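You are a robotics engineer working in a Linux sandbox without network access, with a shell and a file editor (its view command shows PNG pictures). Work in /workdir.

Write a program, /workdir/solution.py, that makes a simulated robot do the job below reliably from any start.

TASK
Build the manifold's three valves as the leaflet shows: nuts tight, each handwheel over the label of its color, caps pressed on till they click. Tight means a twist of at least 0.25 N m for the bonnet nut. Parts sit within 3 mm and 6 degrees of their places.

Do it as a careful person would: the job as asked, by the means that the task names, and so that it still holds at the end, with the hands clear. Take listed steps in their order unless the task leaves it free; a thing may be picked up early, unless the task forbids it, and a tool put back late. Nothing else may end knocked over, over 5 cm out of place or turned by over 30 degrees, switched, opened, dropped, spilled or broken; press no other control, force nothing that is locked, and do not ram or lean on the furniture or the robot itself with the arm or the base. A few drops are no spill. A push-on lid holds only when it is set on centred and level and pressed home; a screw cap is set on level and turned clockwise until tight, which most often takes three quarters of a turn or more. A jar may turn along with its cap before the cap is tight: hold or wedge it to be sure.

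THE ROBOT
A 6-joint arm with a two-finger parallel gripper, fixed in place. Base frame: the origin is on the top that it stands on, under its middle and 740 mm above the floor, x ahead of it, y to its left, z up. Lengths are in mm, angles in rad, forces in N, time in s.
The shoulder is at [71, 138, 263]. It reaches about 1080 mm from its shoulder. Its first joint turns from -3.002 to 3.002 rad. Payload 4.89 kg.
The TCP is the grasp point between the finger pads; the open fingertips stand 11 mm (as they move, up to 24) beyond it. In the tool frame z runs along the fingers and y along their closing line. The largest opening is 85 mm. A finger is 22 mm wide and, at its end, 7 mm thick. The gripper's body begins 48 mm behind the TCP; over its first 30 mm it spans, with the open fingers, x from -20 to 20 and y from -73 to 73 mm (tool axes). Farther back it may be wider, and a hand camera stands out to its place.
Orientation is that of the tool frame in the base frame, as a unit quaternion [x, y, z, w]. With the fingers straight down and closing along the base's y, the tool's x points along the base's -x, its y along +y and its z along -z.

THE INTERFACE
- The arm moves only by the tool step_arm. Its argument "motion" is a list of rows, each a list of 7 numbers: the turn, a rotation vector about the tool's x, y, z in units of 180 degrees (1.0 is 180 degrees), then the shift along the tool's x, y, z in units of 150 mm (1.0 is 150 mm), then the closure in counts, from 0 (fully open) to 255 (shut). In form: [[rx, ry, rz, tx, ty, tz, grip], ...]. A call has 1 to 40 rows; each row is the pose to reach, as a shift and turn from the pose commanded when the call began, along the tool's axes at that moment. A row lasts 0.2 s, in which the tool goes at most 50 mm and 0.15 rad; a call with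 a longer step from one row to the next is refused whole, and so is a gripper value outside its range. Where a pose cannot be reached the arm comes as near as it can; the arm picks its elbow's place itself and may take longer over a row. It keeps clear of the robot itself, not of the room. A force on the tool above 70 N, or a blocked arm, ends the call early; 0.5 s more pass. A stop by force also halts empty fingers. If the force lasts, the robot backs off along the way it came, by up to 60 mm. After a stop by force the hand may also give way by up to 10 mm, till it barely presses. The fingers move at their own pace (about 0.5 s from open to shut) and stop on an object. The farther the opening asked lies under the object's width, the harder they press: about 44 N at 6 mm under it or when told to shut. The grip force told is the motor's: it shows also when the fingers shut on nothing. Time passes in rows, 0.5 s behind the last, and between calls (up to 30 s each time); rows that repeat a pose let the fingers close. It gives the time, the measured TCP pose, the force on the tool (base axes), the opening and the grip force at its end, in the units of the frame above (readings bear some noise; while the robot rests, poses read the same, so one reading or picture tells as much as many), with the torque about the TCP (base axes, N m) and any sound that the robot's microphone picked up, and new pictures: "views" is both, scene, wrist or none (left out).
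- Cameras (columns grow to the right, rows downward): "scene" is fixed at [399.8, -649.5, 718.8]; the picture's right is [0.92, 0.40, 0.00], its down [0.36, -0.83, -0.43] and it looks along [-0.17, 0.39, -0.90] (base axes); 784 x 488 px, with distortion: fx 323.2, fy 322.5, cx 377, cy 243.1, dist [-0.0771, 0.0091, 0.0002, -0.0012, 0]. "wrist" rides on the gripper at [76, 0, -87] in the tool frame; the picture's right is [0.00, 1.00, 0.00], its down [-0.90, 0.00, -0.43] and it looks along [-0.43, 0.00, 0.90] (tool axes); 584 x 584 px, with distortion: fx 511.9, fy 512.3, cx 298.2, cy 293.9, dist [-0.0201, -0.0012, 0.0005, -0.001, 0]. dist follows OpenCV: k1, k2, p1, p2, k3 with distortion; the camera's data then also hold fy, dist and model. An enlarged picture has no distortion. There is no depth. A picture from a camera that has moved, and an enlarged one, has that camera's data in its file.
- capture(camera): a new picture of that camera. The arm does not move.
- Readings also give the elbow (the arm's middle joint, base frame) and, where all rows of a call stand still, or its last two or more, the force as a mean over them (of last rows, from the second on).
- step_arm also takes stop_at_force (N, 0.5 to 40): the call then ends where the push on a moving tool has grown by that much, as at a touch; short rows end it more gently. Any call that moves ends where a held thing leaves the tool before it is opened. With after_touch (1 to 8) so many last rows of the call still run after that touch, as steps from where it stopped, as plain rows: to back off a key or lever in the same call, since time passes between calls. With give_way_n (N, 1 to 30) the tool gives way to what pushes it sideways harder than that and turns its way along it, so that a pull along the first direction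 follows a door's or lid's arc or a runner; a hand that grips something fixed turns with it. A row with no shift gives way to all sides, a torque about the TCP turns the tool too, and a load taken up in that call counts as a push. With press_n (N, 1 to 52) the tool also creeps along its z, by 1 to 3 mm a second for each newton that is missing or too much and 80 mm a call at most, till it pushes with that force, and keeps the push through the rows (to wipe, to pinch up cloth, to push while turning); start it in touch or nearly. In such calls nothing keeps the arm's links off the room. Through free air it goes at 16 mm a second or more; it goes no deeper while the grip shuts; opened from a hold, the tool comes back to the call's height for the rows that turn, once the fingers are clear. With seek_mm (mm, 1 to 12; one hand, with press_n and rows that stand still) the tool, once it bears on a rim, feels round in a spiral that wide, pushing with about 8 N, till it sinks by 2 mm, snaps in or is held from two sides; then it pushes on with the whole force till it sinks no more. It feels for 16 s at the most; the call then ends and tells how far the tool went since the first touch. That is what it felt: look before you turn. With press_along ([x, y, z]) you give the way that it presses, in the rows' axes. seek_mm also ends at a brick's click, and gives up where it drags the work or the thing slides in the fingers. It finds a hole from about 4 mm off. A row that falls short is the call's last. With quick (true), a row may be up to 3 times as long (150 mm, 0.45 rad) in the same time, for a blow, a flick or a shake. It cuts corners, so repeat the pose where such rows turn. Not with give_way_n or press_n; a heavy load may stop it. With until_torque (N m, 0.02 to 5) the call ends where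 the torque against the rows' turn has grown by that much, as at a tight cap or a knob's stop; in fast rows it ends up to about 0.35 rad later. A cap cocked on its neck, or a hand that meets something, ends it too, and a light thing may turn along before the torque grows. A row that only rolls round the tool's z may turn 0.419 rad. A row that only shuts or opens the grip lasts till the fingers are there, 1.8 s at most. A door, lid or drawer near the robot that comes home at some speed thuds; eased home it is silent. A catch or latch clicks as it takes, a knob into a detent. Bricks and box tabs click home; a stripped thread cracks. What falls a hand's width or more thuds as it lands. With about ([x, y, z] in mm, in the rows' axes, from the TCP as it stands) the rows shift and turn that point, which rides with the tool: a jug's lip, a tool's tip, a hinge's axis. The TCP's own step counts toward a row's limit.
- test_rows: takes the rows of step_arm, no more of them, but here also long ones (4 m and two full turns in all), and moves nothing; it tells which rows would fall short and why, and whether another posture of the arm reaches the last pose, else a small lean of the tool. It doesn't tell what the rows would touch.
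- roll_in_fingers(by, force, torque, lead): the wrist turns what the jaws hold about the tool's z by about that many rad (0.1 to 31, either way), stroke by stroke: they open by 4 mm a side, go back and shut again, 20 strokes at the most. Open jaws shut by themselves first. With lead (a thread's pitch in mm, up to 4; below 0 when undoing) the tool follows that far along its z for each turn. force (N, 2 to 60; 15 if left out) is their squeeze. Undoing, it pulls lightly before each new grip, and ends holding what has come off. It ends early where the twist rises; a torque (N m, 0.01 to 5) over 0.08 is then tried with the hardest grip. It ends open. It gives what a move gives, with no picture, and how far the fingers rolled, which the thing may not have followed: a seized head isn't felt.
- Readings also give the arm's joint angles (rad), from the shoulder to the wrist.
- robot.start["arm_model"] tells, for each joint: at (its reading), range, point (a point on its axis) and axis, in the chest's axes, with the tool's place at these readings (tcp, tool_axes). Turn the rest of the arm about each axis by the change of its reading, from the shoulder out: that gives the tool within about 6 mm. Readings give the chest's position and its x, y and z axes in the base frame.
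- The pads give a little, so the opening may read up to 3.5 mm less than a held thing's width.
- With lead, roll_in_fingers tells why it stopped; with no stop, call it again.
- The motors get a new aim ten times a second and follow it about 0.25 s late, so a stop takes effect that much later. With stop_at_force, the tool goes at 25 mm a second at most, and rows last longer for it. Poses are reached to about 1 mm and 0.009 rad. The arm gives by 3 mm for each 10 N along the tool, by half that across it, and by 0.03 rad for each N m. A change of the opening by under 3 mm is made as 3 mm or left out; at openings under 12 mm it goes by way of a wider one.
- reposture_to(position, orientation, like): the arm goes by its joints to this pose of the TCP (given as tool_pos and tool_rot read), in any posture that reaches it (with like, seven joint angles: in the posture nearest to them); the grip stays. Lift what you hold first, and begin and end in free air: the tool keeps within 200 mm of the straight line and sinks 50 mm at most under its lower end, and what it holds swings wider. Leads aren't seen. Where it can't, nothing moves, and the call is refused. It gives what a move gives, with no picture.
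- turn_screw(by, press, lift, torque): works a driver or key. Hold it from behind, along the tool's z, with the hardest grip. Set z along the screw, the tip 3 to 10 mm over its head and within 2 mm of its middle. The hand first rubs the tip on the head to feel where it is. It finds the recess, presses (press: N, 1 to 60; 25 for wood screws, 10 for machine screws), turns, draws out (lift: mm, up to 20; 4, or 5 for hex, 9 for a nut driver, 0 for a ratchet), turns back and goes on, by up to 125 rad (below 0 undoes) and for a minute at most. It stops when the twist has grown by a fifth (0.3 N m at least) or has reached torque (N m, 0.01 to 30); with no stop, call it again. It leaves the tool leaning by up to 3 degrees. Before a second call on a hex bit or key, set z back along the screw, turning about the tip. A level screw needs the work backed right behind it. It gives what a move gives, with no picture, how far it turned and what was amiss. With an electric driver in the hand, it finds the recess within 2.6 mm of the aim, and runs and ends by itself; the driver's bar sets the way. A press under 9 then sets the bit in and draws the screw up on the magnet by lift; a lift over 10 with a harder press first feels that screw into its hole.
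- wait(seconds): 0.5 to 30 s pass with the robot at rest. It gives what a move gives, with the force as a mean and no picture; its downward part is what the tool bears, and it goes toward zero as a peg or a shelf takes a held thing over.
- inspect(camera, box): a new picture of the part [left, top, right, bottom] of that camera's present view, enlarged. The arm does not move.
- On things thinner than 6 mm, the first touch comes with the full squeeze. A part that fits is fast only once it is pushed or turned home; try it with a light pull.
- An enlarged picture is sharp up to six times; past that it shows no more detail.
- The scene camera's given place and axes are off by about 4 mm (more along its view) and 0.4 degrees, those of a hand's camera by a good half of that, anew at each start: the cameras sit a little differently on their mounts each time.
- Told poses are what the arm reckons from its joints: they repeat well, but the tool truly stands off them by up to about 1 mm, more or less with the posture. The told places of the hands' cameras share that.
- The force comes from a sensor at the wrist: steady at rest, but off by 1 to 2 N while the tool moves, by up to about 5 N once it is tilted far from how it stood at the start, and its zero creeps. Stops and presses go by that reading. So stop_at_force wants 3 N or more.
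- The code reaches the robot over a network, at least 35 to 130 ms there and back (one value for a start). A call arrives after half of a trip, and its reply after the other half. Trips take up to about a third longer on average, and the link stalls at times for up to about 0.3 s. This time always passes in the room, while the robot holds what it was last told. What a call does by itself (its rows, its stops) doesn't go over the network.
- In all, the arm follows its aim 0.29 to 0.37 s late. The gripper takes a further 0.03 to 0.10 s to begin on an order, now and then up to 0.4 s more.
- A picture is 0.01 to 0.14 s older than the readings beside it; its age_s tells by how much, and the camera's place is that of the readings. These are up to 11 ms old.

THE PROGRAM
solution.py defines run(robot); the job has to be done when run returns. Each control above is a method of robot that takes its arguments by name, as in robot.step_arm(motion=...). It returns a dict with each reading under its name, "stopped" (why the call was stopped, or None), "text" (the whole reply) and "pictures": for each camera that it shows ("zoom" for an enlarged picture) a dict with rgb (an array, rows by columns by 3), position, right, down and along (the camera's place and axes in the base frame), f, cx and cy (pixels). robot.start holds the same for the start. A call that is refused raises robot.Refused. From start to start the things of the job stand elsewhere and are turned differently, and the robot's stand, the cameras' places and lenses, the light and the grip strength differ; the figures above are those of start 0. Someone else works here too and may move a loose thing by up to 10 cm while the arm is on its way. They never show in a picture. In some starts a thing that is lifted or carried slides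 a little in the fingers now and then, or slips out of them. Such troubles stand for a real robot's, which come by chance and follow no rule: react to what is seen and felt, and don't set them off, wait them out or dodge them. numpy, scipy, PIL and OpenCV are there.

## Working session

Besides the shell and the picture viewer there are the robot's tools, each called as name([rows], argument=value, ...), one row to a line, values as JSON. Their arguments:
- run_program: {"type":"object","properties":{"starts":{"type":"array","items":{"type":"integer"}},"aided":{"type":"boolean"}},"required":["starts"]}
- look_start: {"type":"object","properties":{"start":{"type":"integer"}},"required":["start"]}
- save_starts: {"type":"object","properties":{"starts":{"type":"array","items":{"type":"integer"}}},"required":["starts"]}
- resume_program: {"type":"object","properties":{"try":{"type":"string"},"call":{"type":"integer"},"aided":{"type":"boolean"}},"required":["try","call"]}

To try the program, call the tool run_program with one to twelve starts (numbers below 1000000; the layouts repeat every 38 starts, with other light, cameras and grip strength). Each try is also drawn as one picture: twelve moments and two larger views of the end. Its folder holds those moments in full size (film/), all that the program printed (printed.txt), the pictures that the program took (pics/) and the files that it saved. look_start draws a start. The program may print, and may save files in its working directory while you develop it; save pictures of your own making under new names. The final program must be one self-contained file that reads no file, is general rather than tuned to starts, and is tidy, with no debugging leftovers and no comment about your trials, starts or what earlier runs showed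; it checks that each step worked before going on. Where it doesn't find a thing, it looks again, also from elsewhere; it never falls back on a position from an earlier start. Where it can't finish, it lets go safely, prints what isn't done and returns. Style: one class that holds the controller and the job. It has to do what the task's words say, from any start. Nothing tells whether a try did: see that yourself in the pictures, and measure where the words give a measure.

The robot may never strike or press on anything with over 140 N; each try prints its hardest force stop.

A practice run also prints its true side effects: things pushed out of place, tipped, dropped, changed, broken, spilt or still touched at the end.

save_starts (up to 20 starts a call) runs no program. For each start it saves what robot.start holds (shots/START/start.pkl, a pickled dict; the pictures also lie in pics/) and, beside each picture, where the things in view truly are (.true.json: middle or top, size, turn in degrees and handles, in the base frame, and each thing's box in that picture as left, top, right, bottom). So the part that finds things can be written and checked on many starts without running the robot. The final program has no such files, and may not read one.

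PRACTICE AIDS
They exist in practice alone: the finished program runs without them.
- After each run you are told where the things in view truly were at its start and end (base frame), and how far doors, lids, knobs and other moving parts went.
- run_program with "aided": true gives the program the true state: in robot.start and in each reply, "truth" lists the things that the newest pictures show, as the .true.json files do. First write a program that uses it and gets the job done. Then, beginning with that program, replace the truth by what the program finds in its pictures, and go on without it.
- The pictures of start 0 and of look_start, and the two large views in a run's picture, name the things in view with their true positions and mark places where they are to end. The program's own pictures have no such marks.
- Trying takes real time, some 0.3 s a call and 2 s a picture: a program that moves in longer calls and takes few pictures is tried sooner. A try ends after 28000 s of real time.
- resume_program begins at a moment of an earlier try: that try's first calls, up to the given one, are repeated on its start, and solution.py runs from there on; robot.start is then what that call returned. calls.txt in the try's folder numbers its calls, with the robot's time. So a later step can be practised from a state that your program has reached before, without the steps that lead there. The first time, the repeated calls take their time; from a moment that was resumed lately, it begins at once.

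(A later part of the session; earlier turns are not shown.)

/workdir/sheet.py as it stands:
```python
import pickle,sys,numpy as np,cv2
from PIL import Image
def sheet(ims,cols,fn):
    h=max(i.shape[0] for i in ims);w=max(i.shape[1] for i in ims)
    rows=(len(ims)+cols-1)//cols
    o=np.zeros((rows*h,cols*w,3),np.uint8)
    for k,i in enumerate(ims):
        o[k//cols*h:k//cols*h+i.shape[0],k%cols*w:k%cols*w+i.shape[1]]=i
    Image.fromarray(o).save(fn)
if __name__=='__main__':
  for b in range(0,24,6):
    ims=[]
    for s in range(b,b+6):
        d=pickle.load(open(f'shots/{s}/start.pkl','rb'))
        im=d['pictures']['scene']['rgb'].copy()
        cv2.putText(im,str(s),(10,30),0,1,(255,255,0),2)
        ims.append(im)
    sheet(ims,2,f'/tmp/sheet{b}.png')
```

View /tmp/sheet0.png

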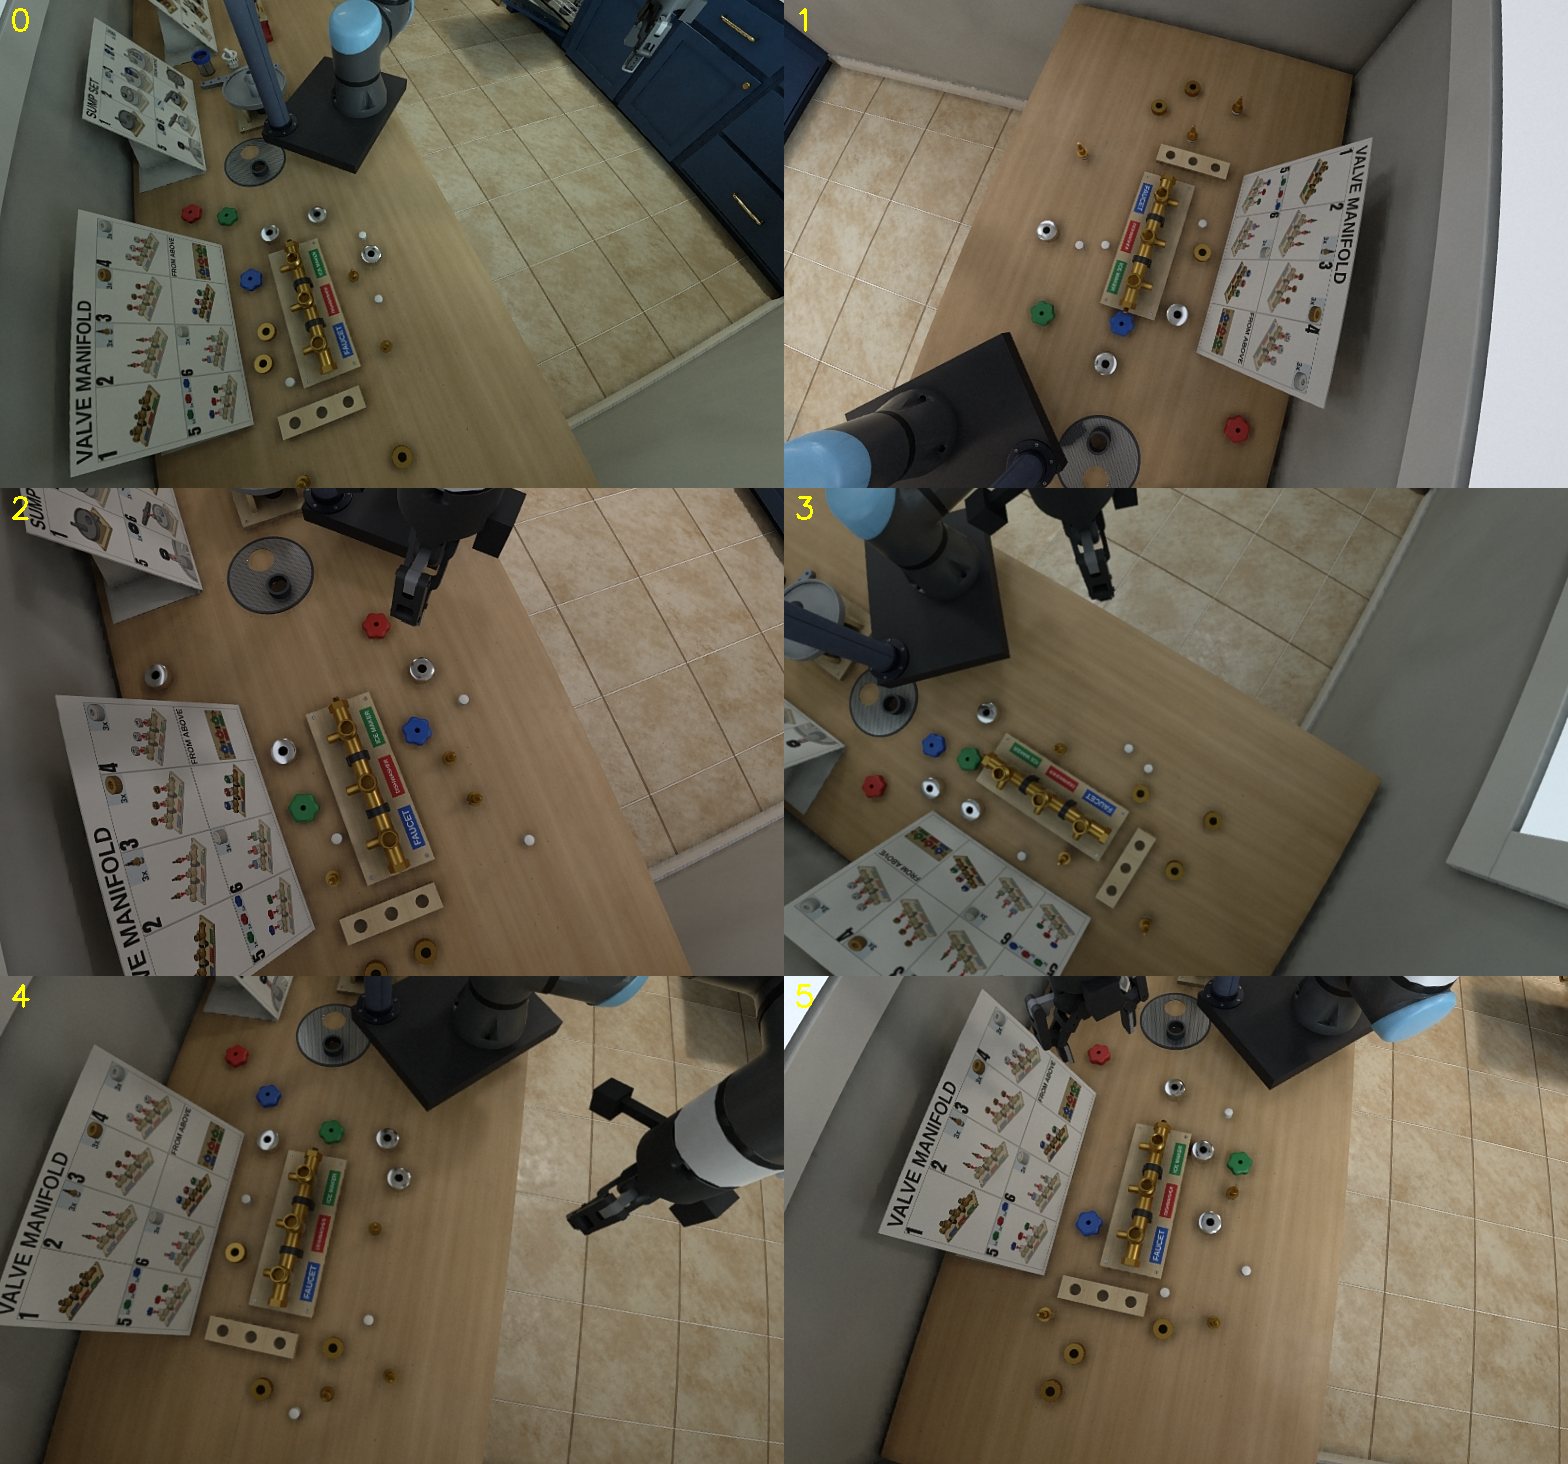

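View /tmp/sheet6.png

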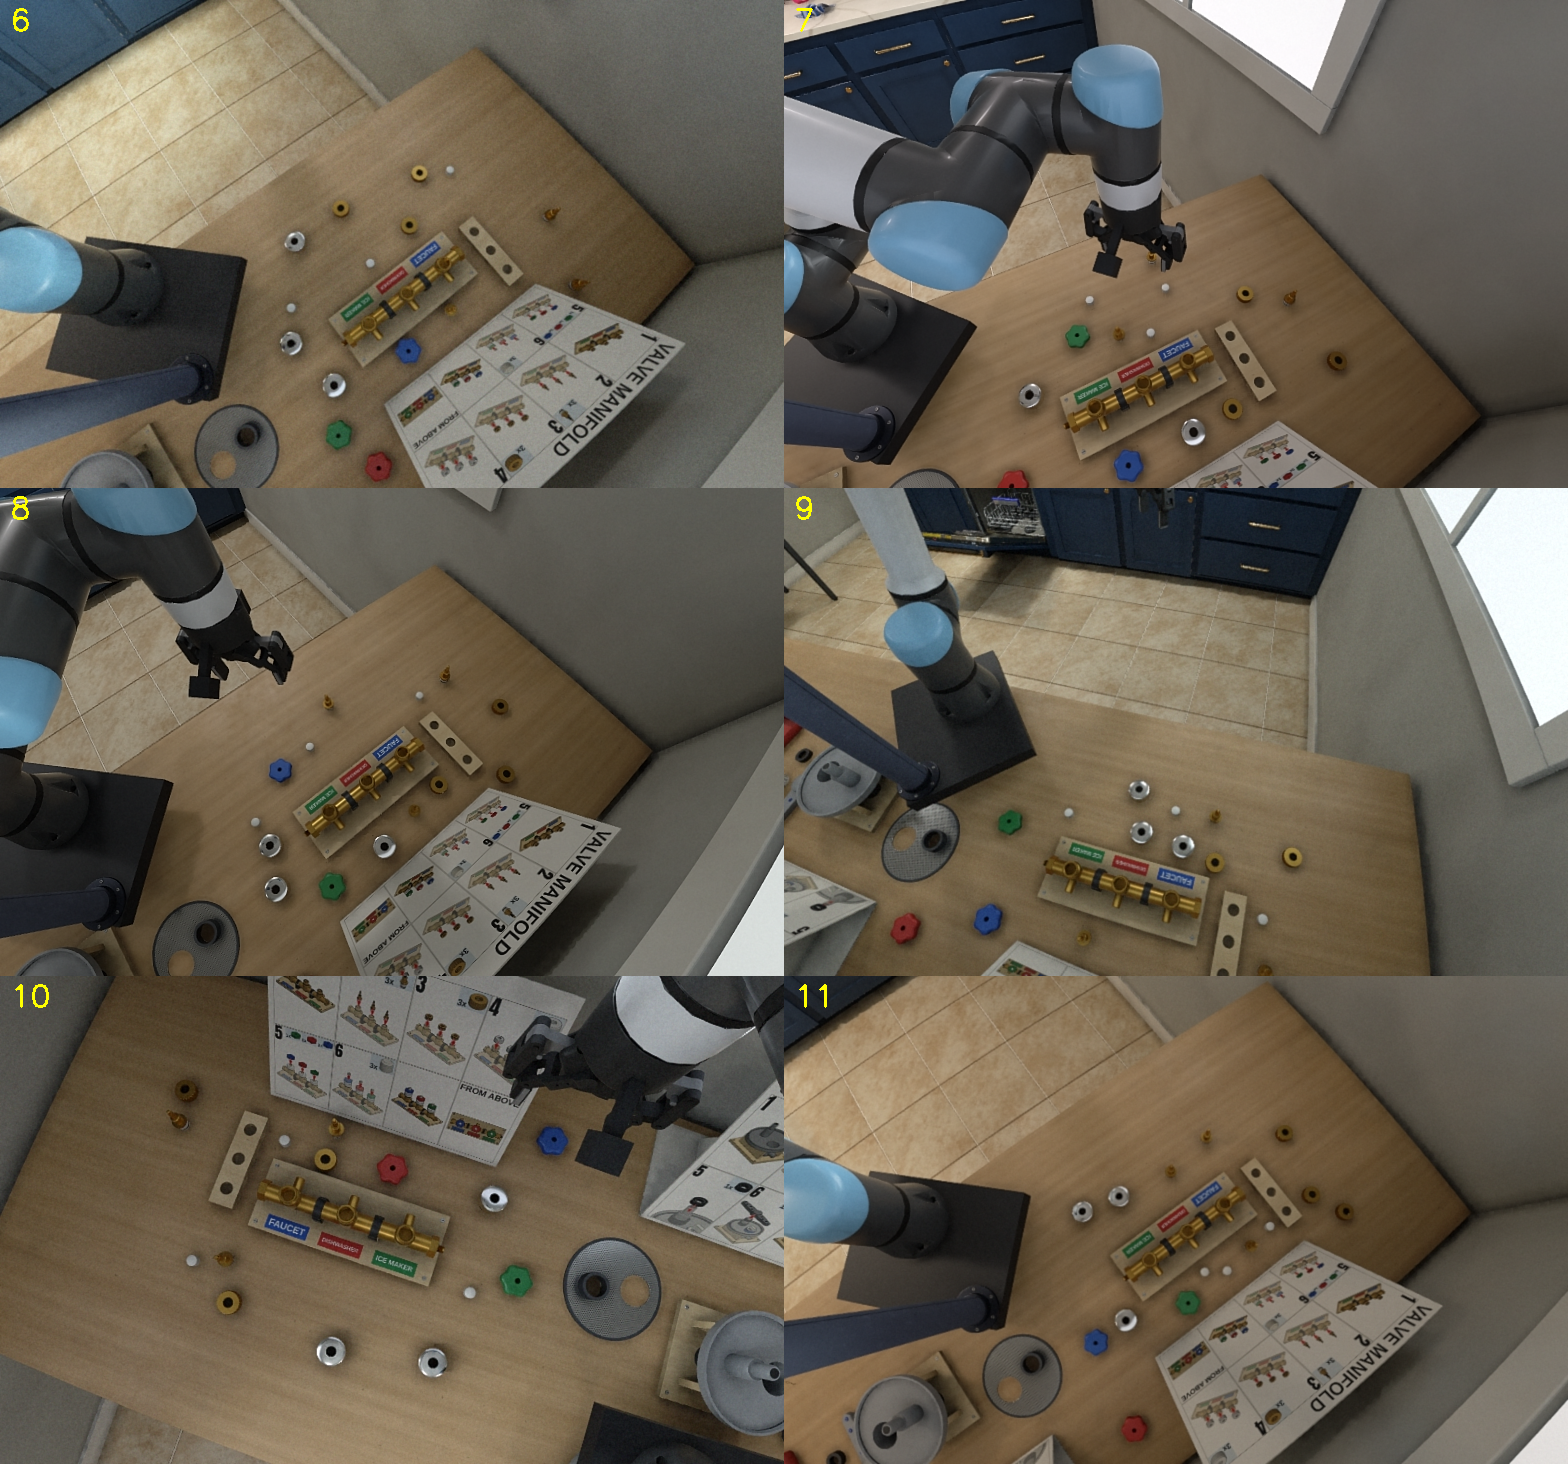

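View /tmp/sheet12.png

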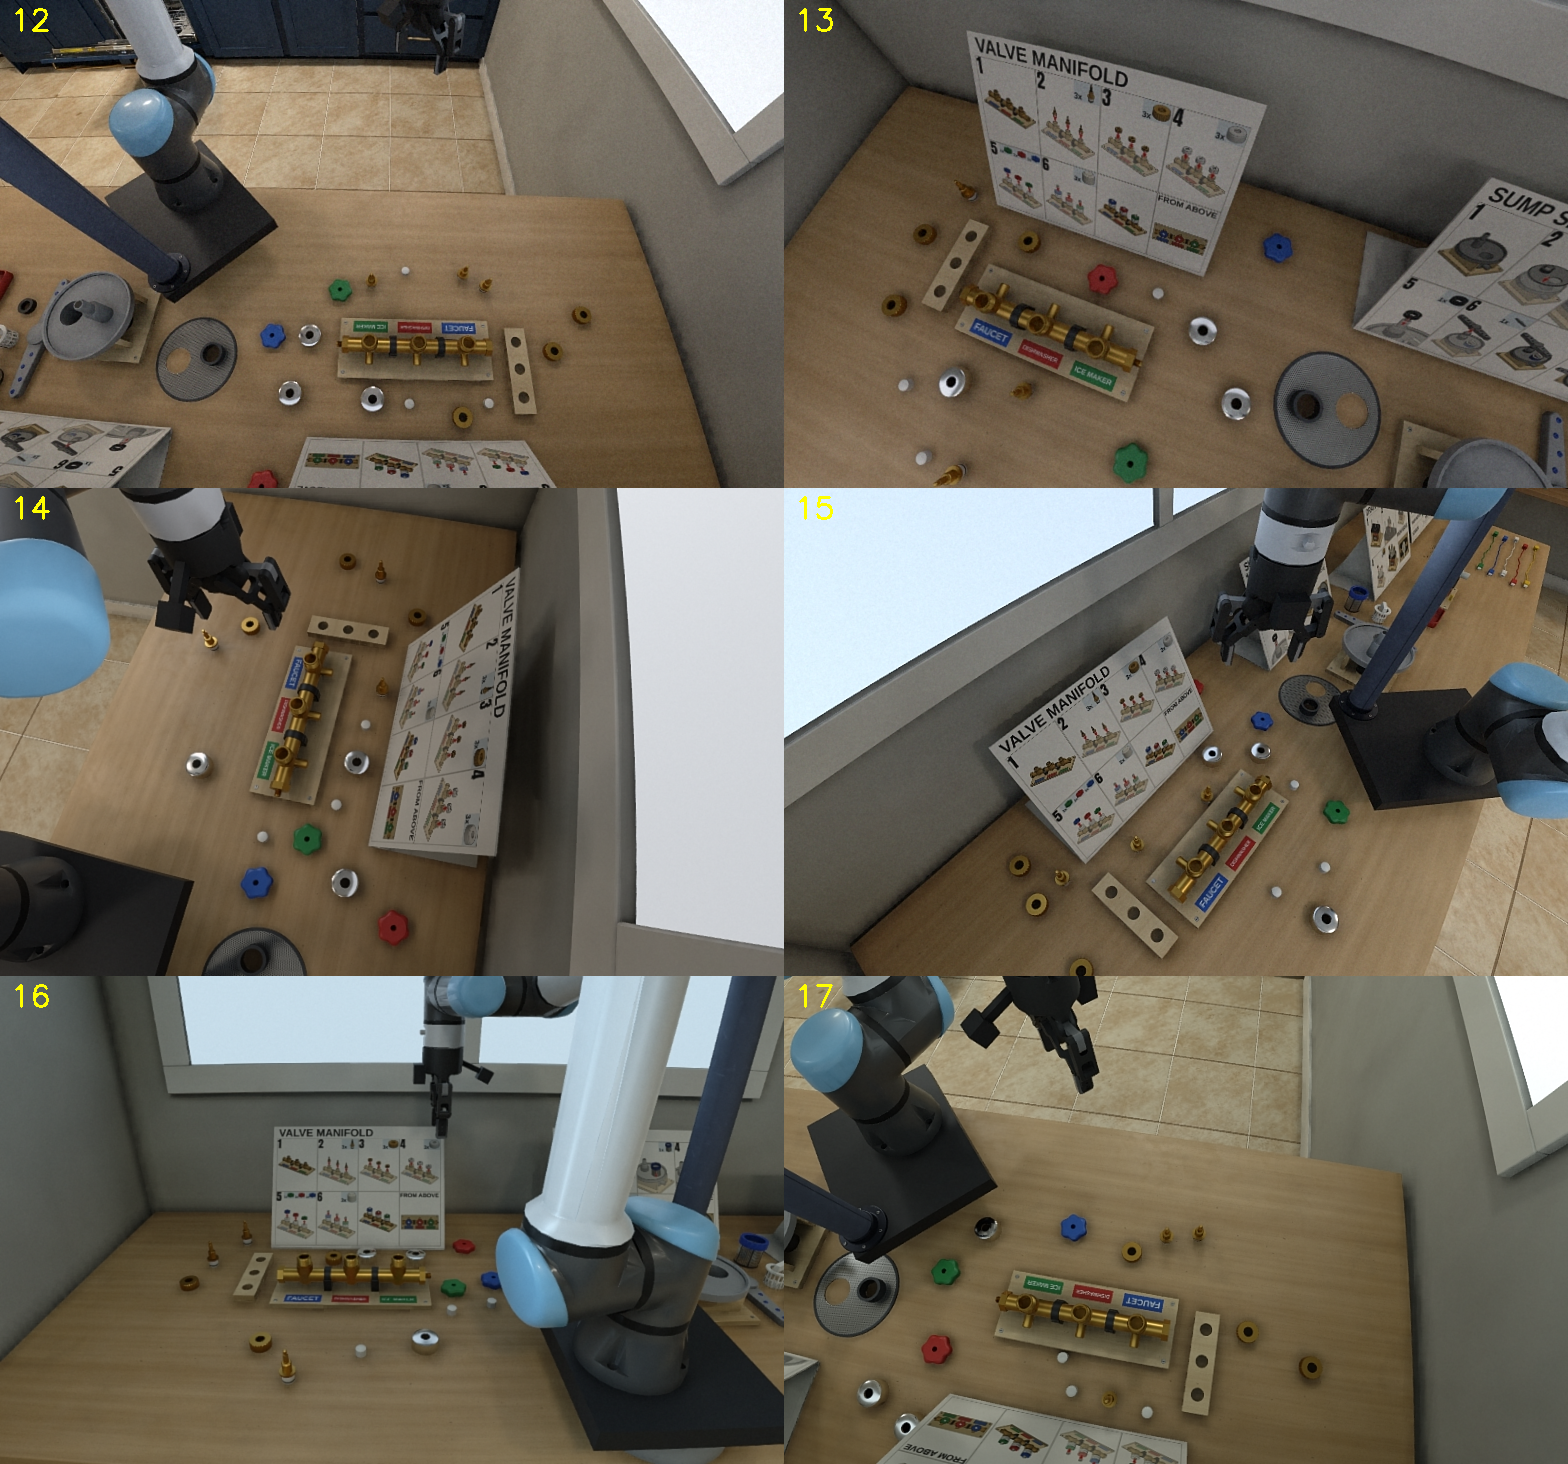

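View /tmp/sheet18.png

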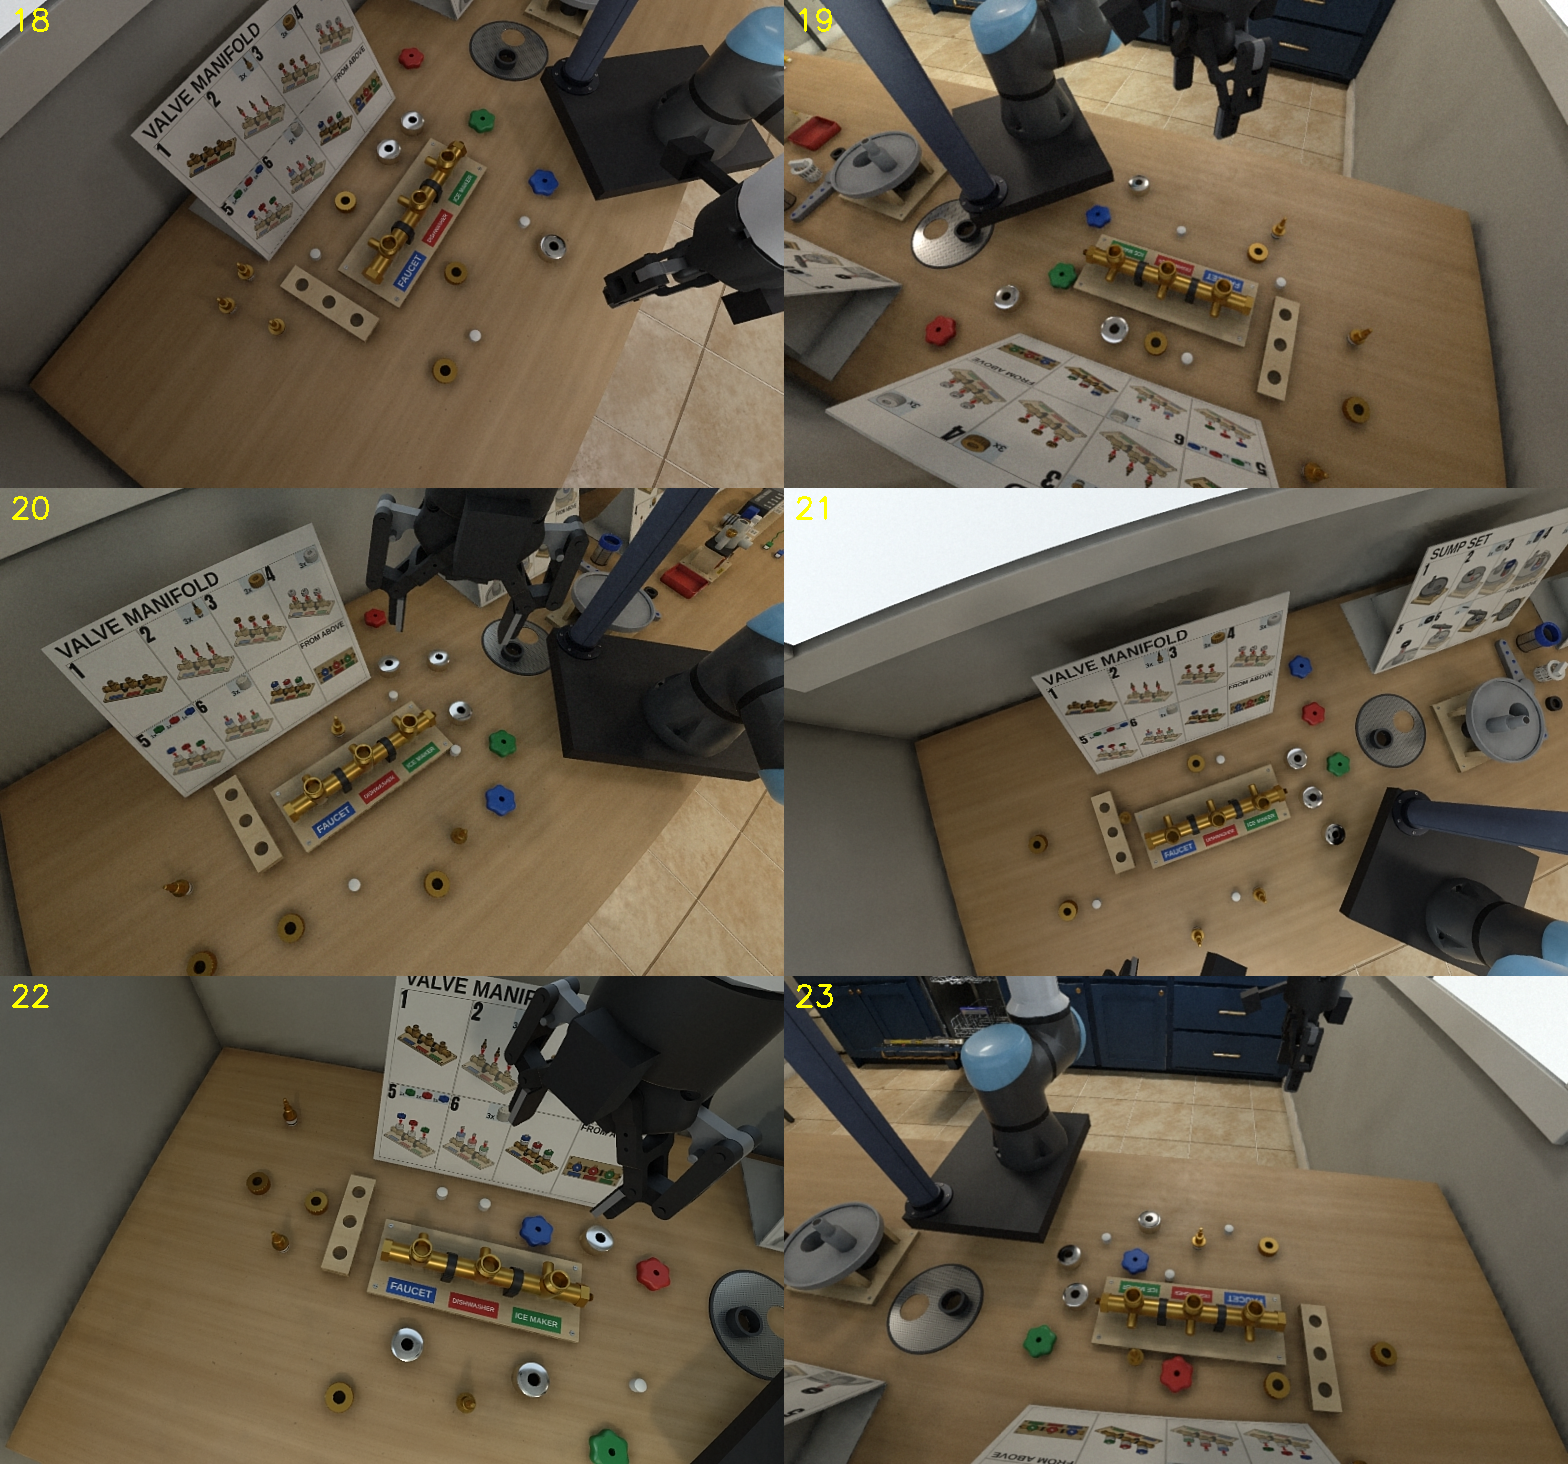

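```bash
cd /workdir; cat > solution.py <<'E'
import numpy as np
def run(robot):
    for b in ([180,30,340,150],[320,50,490,200],[200,130,330,240],[310,160,450,280],[160,250,380,410],[120,160,280,280],[100,350,270,488]):
        r=robot.inspect(camera='scene',box=b)
        print(r['text'], {k:(v if k!='rgb' else v.shape) for k,v in r['pictures']['zoom'].items()})
E
python3 -c "
import pickle,json
for s in (13,7,5,16,19):
    t=json.load(open(f'shots/{s}/pics/000_scene.true.json'))['things']
    for x in t:
        if x['name'][:3] in ('lea','car'): print(s,x)
"; cat shots/5/pics/000_wrist.true.json
```

```text
7 {'name': 'cartridge holder', 'centre': [283.0, -764.0, 9.0], 'size': [44.0, 170.0, 18.0], 'yaw': 135.0, 'tilt': 0, 'foot_top_z': [0.0, 18.0], 'box': [429, 320, 494, 404]}
7 {'name': 'leaflet', 'centre': [-31.0, -773.0, 133.0], 'size': [420.0, 193.0, 265.0], 'yaw': 135.0, 'tilt': 0, 'foot_top_z': [0.0, 265.0], 'box': [319, 413, 639, 525]}
5 {'name': 'leaflet', 'centre': [3.0, -729.0, 133.0], 'size': [420.0, 193.0, 265.0], 'yaw': 136.0, 'tilt': 0, 'foot_top_z': [0.0, 265.0], 'box': [94, 9, 313, 300]}
16 {'name': 'leaflet', 'centre': [475.0, -569.0, 133.0], 'size': [420.0, 193.0, 265.0], 'yaw': 180.0, 'tilt': 0, 'foot_top_z': [0.0, 265.0], 'box': [271, 150, 445, 274]}
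19 {'name': 'cartridge holder', 'centre': [283.0, -622.0, 9.0], 'size': [44.0, 170.0, 18.0], 'yaw': 135.0, 'tilt': 0, 'foot_top_z': [0.0, 18.0], 'box': [470, 296, 516, 403]}
{"time_s": 0.0, "things": [{"name": "valve cartridge", "centre": [475.0, -578.0, 32.0], "size": [26.0, 26.0, 64.0], "yaw": 34.0, "tilt": 0, "foot_top_z": [0.0, 64.0], "box": [245, 519, 269, 578]}, {"name": "chrome cover", "centre": [173.0, -395.0, 11.0], "size": [49.0, 49.0, 22.0], "yaw": 163.0, "tilt": 0, "foot_top_z": [0.0, 22.0], "box": [425, 258, 486, 316]}, {"name": "blue handwheel", "centre": [178.0, -679.0, 8.0], "size": [53.0, 53.0, 16.0], "yaw": 7.0, "tilt": 0, "foot_top_z": [0.0, 16.0], "box": [97, 260, 162, 322]}, {"name": "valve cartridge", "centre": [285.0, -400.0, 32.0], "size": [26.0, 26.0, 64.0], "yaw": 55.0, "tilt": 0, "foot_top_z": [0.0, 64.0], "box": [423, 380, 454, 433]}, {"name": "chrome cover", "centre": [311.0, -473.0, 11.0], "size": [49.0, 49.0, 22.0], "yaw": 133.0, "tilt": 0, "foot_top_z": [0.0, 22.0], "box": [333, 389, 383, 440]}, {"name": "red handwheel", "centre": [-167.0, -455.0, 8.0], "size": [53.0, 53.0, 16.0], "yaw": -17.0, "tilt": 0, "foot_top_z": [0.0, 16.0]}, {"name": "valve cartridge", "centre": [291.0, -838.0, 32.0], "size": [26.0, 26.0, 64.0], "yaw": -171.0, "tilt": 0, "foot_top_z": [0.0, 64.0]}, {"name": "chrome cover", "centre": [13.0, -361.0, 11.0], "size": [49.0, 49.0, 22.0], "yaw": -66.0, "tilt": 0, "foot_top_z": [0.0, 22.0], "box": [492, 54, 567, 125]}, {"name": "green handwheel", "centre": [237.0, -343.0, 8.0], "size": [53.0, 53.0, 16.0], "yaw": 124.0, "tilt": 0, "foot_top_z": [0.0, 16.0], "box": [473, 321, 533, 370]}, {"name": "bonnet nut", "centre": [416.0, -900.0, 8.0], "size": [39.0, 39.0, 16.0], "yaw": -157.0, "tilt": 0, "foot_top_z": [0.0, 16.0]}, {"name":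 "stem cap", "centre": [378.0, -625.0, 8.0], "size": [18.0, 18.0, 16.0], "yaw": -176.0, "tilt": 0, "foot_top_z": [0.0, 16.0], "box": [200, 453, 219, 475]}, {"name": "bonnet nut", "centre": [433.0, -665.0, 8.0], "size": [39.0, 39.0, 16.0], "yaw": 56.0, "tilt": 0, "foot_top_z": [0.0, 16.0], "box": [156, 485, 196, 521]}, {"name": "stem cap", "centre": [125.0, -291.0, 8.0], "size": [18.0, 18.0, 16.0], "yaw": 139.0, "tilt": 0, "foot_top_z": [0.0, 16.0], "box": [570, 222, 600, 247]}, {"name": "bonnet nut", "centre": [381.0, -829.0, 8.0], "size": [39.0, 39.0, 16.0], "yaw": 144.0, "tilt": 0, "foot_top_z": [0.0, 16.0], "box": [-4, 449, 8, 467]}, {"name": "stem cap", "centre": [429.0, -467.0, 8.0], "size": [18.0, 18.0, 16.0], "yaw": -19.0, "tilt": 0, "foot_top_z": [0.0, 16.0], "box": [349, 489, 366, 511]}, {"name": "leaflet", "centre": [3.0, -729.0, 133.0], "size": [420.0, 193.0, 265.0], "yaw": 136.0, "tilt": 0, "foot_top_z": [0.0, 265.0], "box": [-4, -8, 281, 334]}]}
```

run_program(starts=[13], aided=true)

```text
start 13: the program ran to its end; ended at 1 s after 7 calls; force stops 0; side effects: none; picture: runs/004_start13/film.png
truly, at the start (base frame, mm): valve cartridge middle [265.0, -544.0, 32.0], turned 88.0 degrees; chrome cover middle [371.0, -603.0, 11.0], turned -110.0 degrees; blue handwheel middle [-223.0, -582.0, 8.0], turned 66.0 degrees; valve cartridge middle [263.0, -931.0, 32.0], turned 78.0 degrees; chrome cover middle [-27.0, -390.0, 11.0], turned -46.0 degrees; red handwheel middle [86.0, -662.0, 8.0], turned 19.0 degrees; valve cartridge middle [403.0, -472.0, 32.0], turned 92.0 degrees; chrome cover middle [-30.0, -510.0, 11.0], turned -114.0 degrees; green handwheel middle [154.0, -381.0, 8.0], turned -2.0 degrees; bonnet nut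 middle [368.0, -888.0, 8.0], turned -116.0 degrees; stem cap middle [451.0, -514.0, 8.0], turned -3.0 degrees; bonnet nut middle [184.0, -784.0, 8.0], turned -164.0 degrees; stem cap middle [9.0, -598.0, 8.0], turned -58.0 degrees; bonnet nut middle [449.0, -774.0, 8.0], turned 69.0 degrees; stem cap middle [455.0, -632.0, 8.0], turned -117.0 degrees
truly, at the end (base frame, mm): valve cartridge middle [265.0, -544.0, 32.0], turned 88.0 degrees; chrome cover middle [371.0, -603.0, 11.0], turned -110.0 degrees; blue handwheel middle [-223.0, -582.0, 8.0], turned 66.0 degrees; valve cartridge middle [263.0, -931.0, 32.0], turned 78.0 degrees; chrome cover middle [-27.0, -390.0, 11.0], turned -46.0 degrees; red handwheel middle [86.0, -662.0, 8.0], turned 19.0 degrees; valve cartridge middle [403.0, -472.0, 32.0], turned 92.0 degrees; chrome cover middle [-30.0, -510.0, 11.0], turned -114.0 degrees; green handwheel middle [154.0, -381.0, 8.0], turned -2.0 degrees; bonnet nut middle [368.0, -888.0, 8.0], turned -116.0 degrees; stem cap middle [451.0, -514.0, 8.0], turned -3.0 degrees; bonnet nut middle [184.0, -784.0, 8.0], turned -164.0 degrees; stem cap middle [9.0, -598.0, 8.0], turned -58.0 degrees; bonnet nut middle [449.0, -774.0, 8.0], turned 69.0 degrees; stem cap middle [455.0, -632.0, 8.0], turned -117.0 degrees
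3.65 times; it has an f, cx and cy of its own {'position': array([  49.8, -500.4,  558.7]), 'right': array([-0.9069,  0.4213,  0.    ]), 'down': array([ 0.3962,  0.8529, -0.34  ]), 'along': array([-0.1432, -0.3084, -0.9404]), 'f': 1180.3, 'cx': 842.6, 'cy': 831.5, 'age_s': 0.112, 'rgb': (488, 784, 3)}
3.09 times; it has an f, cx and cy of its own {'position': array([  49.8, -500.4,  558.7]), 'right': array([-0.9069,  0.4213,  0.    ]), 'down': array([ 0.3962,  0.8529, -0.34  ]), 'along': array([-0.1432, -0.3084, -0.9404]), 'f': 998.9, 'cx': 300.4, 'cy': 622.2, 'age_s': 0.102, 'rgb': (488, 784, 3)}
4.28 times; it has an f, cx and cy of its own {'position': array([  49.8, -500.4,  558.7]), 'right': array([-0.9069,  0.4213,  0.    ]), 'down': array([ 0.3962,  0.8529, -0.34  ]), 'along': array([-0.1432, -0.3084, -0.9404]), 'f': 1384.5, 'cx': 883.9, 'cy': 501.5, 'age_s': 0.126, 'rgb': (488, 784, 3)}
4.03 times; it has an f, cx and cy of its own {'position': array([  49.8, -500.4,  558.7]), 'right': array([-0.9069,  0.4213,  0.    ]), 'down': array([ 0.3962,  0.8529, -0.34  ]), 'along': array([-0.1432, -0.3084, -0.9404]), 'f': 1301.9, 'cx': 379.3, 'cy': 338.6, 'age_s': 0.116, 'rgb': (488, 784, 3)}
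2.88 times; it has an f, cx and cy of its own {'position': array([  49.8, -500.4,  558.7]), 'right': array([-0.9069,  0.4213,  0.    ]), 'down': array([ 0.3962,  0.8529, -0.34  ]), 'along': array([-0.1432, -0.3084, -0.9404]), 'f': 929.5, 'cx': 716.7, 'cy': -20.0, 'age_s': 0.129, 'rgb': (488, 784, 3)}
3.85 times; it has an f, cx and cy of its own {'position': array([  49.8, -500.4,  558.7]), 'right': array([-0.9069,  0.4213,  0.    ]), 'down': array([ 0.3962,  0.8529, -0.34  ]), 'along': array([-0.1432, -0.3084, -0.9404]), 'f': 1245.8, 'cx': 1102.3, 'cy': 338.9, 'age_s': 0.119, 'rgb': (488, 784, 3)}
2.99 times; it has an f, cx and cy of its own {'position': array([  49.8, -500.4,  558.7]), 'right': array([-0.9069,  0.4213,  0.    ]), 'down': array([ 0.3962,  0.8529, -0.34  ]), 'along': array([-0.1432, -0.3084, -0.9404]), 'f': 967.9, 'cx': 1013.3, 'cy': -326.1, 'age_s': 0.109, 'rgb': (488, 784, 3)}
```

```bash
cd /workdir; ls runs/004_start13 runs/004_start13/pics; cat > sh.py <<'E'
import sys,numpy as np
from PIL import Image
from sheet import sheet
cols=int(sys.argv[1]); sc=float(sys.argv[2])
ims=[Image.open(f).convert('RGB') for f in sys.argv[3:]]
ims=[np.array(i.resize((int(i.width*sc),int(i.height*sc)),Image.LANCZOS)) for i in ims]
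sheet(ims,cols,'/tmp/s.png')
E
python3 sh.py 2 1 $(ls runs/004_start13/pics/*zoom*.png | head -6)
```

```text
runs/004_start13:
calls.txt
film
film.png
pics
printed.txt
solution.py

runs/004_start13/pics:
000_scene.json
000_scene.png
000_wrist.json
000_wrist.png
001_zoom.json
001_zoom.png
002_zoom.json
002_zoom.png
003_zoom.json
003_zoom.png
004_zoom.json
004_zoom.png
005_zoom.json
005_zoom.png
006_zoom.json
006_zoom.png
007_zoom.json
007_zoom.png
```

View /tmp/s.png

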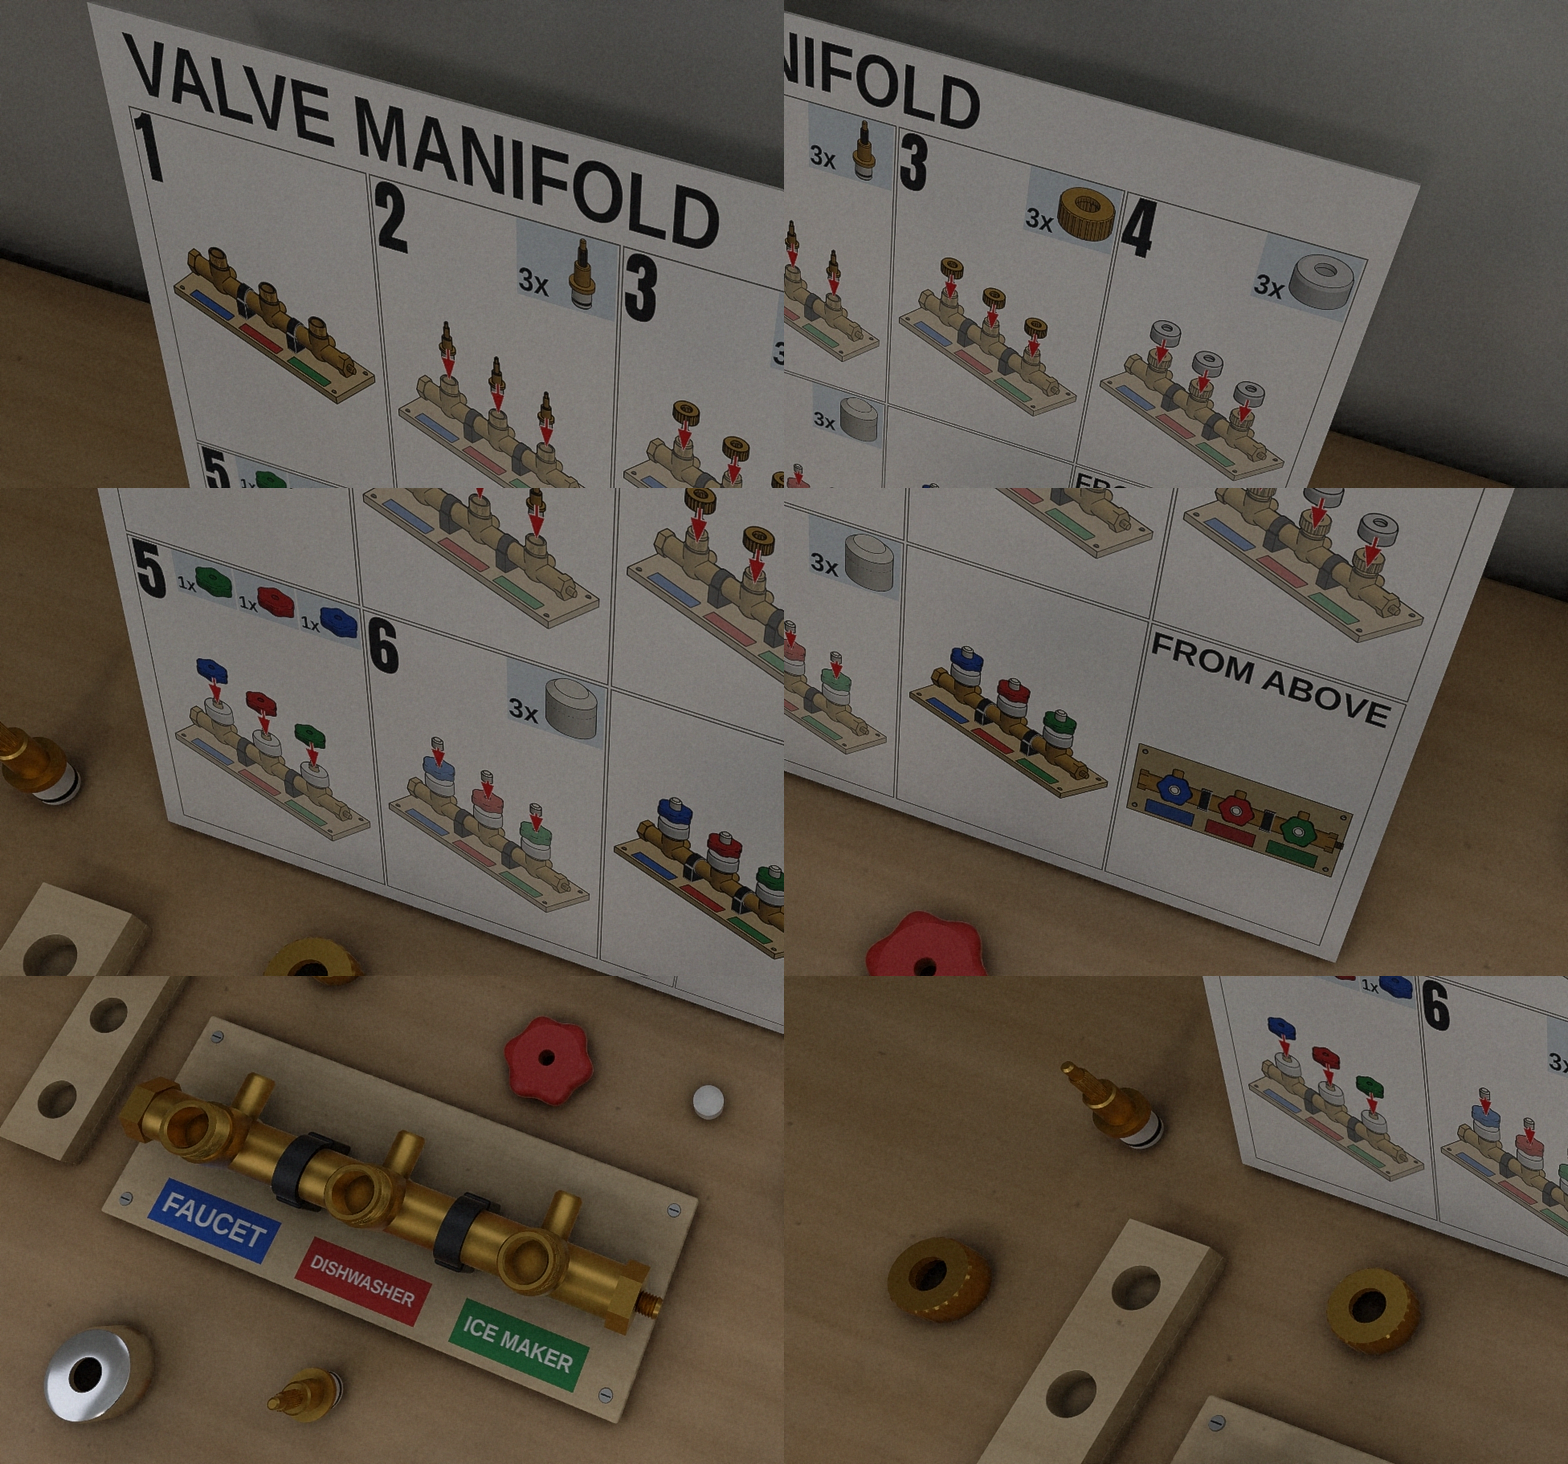

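```bash
cd /workdir; cat > lib.py <<'E'
import pickle,json,numpy as np,cv2
from PIL import Image
def load(s):
    d=pickle.load(open(f'shots/{s}/start.pkl','rb'))
    t=json.load(open(f'shots/{s}/pics/000_scene.true.json'))['things']
    t2=json.load(open(f'shots/{s}/pics/000_wrist.true.json'))['things']
    for x in t2:
        if not any(x['centre']==y['centre'] for y in t): t.append(x)
    return d,t
def loadpic(fn):
    p=json.load(open(fn[:-4]+'.json'))
    p={k:(np.array(v) if isinstance(v,list) else v) for k,v in p.items()}
    p['rgb']=np.array(Image.open(fn).convert('RGB'))
    return p
def project(p,P):
    P=np.asarray(P,float); d=P-p['position']
    z=d@p['along']; x=d@p['right']/z; y=d@p['down']/z
    if 'dist' in p:
        k1,k2,p1,p2,k3=p['dist']; r2=x*x+y*y; g=1+r2*(k1+r2*(k2+r2*k3))
        x,y=x*g+2*p1*x*y+p2*(r2+2*x*x), y*g+p1*(r2+2*y*y)+2*p2*x*y
    return np.stack([p['f']*x+p['cx'],p.get('fy',p['f'])*y+p['cy']],-1)
def ray(p,uv):
    uv=np.asarray(uv,float).reshape(-1,1,2)
    K=np.array([[p['f'],0,p['cx']],[0,p.get('fy',p['f']),p['cy']],[0,0,1]])
    n=cv2.undistortPoints(uv,K,np.array(p.get('dist',np.zeros(5)),float)).reshape(-1,2)
    return n[:,:1]*p['right']+n[:,1:]*p['down']+p['along']
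def onplane(p,uv,z):
    r=ray(p,uv); return p['position']+r*((z-p['position'][2])/r[:,2:])
def ortho(p,c,half,res,z,yaw=0):
    a=np.arange(-half[0],half[0]+1e-6,res); b=np.arange(half[1],-half[1]-1e-6,-res)
    A,B=np.meshgrid(a,b); cs,sn=np.cos(yaw),np.sin(yaw)
    P=np.stack([c[0]+cs*A-sn*B,c[1]+sn*A+cs*B,np.full_like(A,z)],-1)
    uv=project(p,P).astype(np.float32)
    return cv2.remap(p['rgb'],uv[...,0],uv[...,1],cv2.INTER_CUBIC)
E
cat > lay.py <<'E'
from lib import *
from sheet import sheet
res={}
for s in range(28):
    d,t=load(s); p=d['pictures']['scene']
    im=p['rgb']; hsv=cv2.cvtColor(cv2.GaussianBlur(im,(3,3),0),cv2.COLOR_RGB2HSV).astype(int)
    H,S,V=hsv[...,0],hsv[...,1],hsv[...,2]
    ms={'r':((H<5)|(H>170))&(S>110),'g':(H>55)&(H<90)&(S>80),'b':(H>100)&(H<125)&(S>110)}
    C={}
    for k,m in ms.items():
        m=cv2.morphologyEx(m.astype(np.uint8),cv2.MORPH_CLOSE,np.ones((3,3)))
        n,l,st,ce=cv2.connectedComponentsWithStats(m)
        C[k]=[onplane(p,ce[i],8)[0] for i in range(1,n) if 25<st[i,4]<1500]
    best=None
    for r in C['r']:
      for g in C['g']:
        for b in C['b']:
            e=np.linalg.norm(r-(g+b)/2)*2+abs(np.linalg.norm(g-b)-180)
            if best is None or e<best[0]: best=(e,r,g,b)
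    e,r,g,b=best
    yaw=np.arctan2(*(g-b)[1::-1])
    R=np.array([[np.cos(yaw),np.sin(yaw)],[-np.sin(yaw),np.cos(yaw)]])
    f=lambda P:R@(np.array(P[:2])-r[:2])
    res[s]=(r,yaw,e)
    print(s,'err %.1f'%e,'len %.0f'%np.linalg.norm(g-b),r.round(),np.degrees(yaw).round(),'base',f([0,0]).round(),'tool',f(d['tool_pos']).round(),[(x['name'][:4],f(x['centre']).round().tolist(),round(x['yaw']-np.degrees(yaw))) for x in t if x['name'][:3] in('lea','car')])
pickle.dump(res,open('lay.pkl','wb'))
img=np.full((900,1400,3),255,np.uint8)
col={'val':(200,120,0),'chr':(120,120,120),'blu':(0,0,255),'red':(255,0,0),'gre':(0,160,0),'bon':(200,200,0),'ste':(255,0,255)}
px=lambda q:(int(600+q[0]),int(450-q[1]))
for s in range(28):
    d,t=load(s); r,yaw,e=res[s]
    if e>25: continue
    R=np.array([[np.cos(yaw),np.sin(yaw)],[-np.sin(yaw),np.cos(yaw)]])
    f=lambda P:R@(np.array(P[:2])-r[:2])
    for x in t:
        if x['name'][:3] in col: cv2.circle(img,px(f(x['centre'])),int(x['size'][0]/2),col[x['name'][:3]],1)
        else:
            c=f(x['centre']); bx=cv2.boxPoints((px(c),tuple(x['size'][:2]),-(x['yaw']-np.degrees(yaw))))
            cv2.polylines(img,[bx.astype(int)],True,(0,0,0))
    cv2.arrowedLine(img,px(f([0,0])),px(f([100,0])),(0,0,0)); cv2.putText(img,str(s),px(f([0,0])),0,.4,(0,0,0))
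cv2.rectangle(img,px((-150,105)),px((150,-20)),(0,0,0))
Image.fromarray(img).save('/tmp/s.png')
E
python3 lay.py
```

```text
0 err 11.5 len 191 [ 223. -512.    8.] 134.0 base [ 522. -199.] tool [ 154. -706.] []
1 err 10.5 len 188 [ 228. -516.    8.] 135.0 base [ 528. -200.] tool [ 139. -683.] []
2 err 10.2 len 189 [ 221. -589.    8.] 135.0 base [ 574. -257.] tool [147. -89.] []
3 err 12.9 len 193 [ 182. -484.    8.] 135.0 base [ 470. -214.] tool [  23. -312.] []
4 err 12.1 len 191 [ 220. -511.    8.] 135.0 base [ 517. -207.] tool [  43. -371.] []
5 err 12.7 len 192 [ 219. -517.    8.] 135.0 base [ 519. -213.] tool [101. 121.] [('leaf', [4.0, 303.0], 1)]
6 err 13.2 len 191 [ 152. -519.    8.] 135.0 base [ 474. -261.] tool [  51. -698.] []
7 err 12.8 len 191 [ 191. -546.    8.] 135.0 base [ 522. -249.] tool [-66. -86.] [('cart', [-220.0, 88.0], 0), ('leaf', [-5.0, 317.0], 0)]
8 err 10.1 len 190 [ 226. -584.    8.] 135.0 base [ 574. -249.] tool [  59. -151.] []
9 err 15.4 len 193 [ 223. -520.    8.] 135.0 base [ 527. -207.] tool [ 143. -696.] []
10 err 10.9 len 191 [265. 581.   8.] -90.0 base [ 582. -262.] tool [200. 166.] [('leaf', [4.0, 304.0], 0)]
11 err 9.4 len 182 [ 163. -509.    8.] 136.0 base [ 469. -257.] tool [  30. -675.] []
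12 err 12.1 len 189 [ 224. -585.    8.] 135.0 base [ 572. -255.] tool [  14. -395.] []
13 err 10.2 len 189 [ 227. -590.    8.] 135.0 base [ 578. -255.] tool [ -18. -443.] []
14 err 10.0 len 189 [ 472. -256.    8.] 180.0 base [ 472. -255.] tool [-13.  13.] [('leaf', [-4.0, 313.0], 0)]
15 err 9.8 len 190 [ 191. -478.    8.] 135.0 base [ 474. -200.] tool [107. 119.] [('leaf', [-4.0, 316.0], 0)]
16 err 40.7 len 207 [ 472. -269.    8.] -180.0 base [ 471. -272.] tool [171. 128.] [('leaf', [-1.0, 300.0], 360)]
17 err 9.9 len 190 [ 191. -468.    8.] 135.0 base [ 465. -197.] tool [  31. -235.] []
18 err 8.3 len 188 [ 127. -479.    8.] 135.0 base [ 430. -247.] tool [ -73. -236.] []
19 err 26.6 len 204 [ 203. -424.    8.] 136.0 base [ 441. -161.] tool [ 10. -32.] [('cart', [-196.0, 86.0], -1)]
20 err 11.1 len 190 [ 221. -521.    8.] 135.0 base [ 527. -208.] tool [ 72. -11.] [('leaf', [-84.0, 287.0], 2)]
21 err 11.3 len 188 [ 104. -485.    8.] 135.0 base [ 418. -267.] tool [-146.  -64.] [('cart', [-224.0, 69.0], 0)]
22 err 12.2 len 190 [ 225. -513.    8.] 135.0 base [ 521. -203.] tool [-20.  47.] [('leaf', [-4.0, 315.0], 0)]
23 err 5.0 len 180 [ 426. -248.    8.] -180.0 base [ 425. -249.] tool [-120. -275.] []
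24 err 8.2 len 186 [ 226. -515.    8.] 135.0 base [ 524. -205.] tool [ 52. -83.] [('cart', [-216.0, 86.0], 0)]
25 err 12.3 len 192 [ 188. -560.    8.] 135.0 base [ 528. -265.] tool [104.  12.] [('leaf', [18.0, 289.0], 3)]
26 err 150.1 len 293 [ 180. -285.    8.] 48.0 base [ 93. 324.] tool [495.  59.] []
27 err 526.6 len 172 [610. 314.   8.] 161.0 base [474. 497.] tool [230. -47.] [('leaf', [125.0, -233.0], -251)]
```

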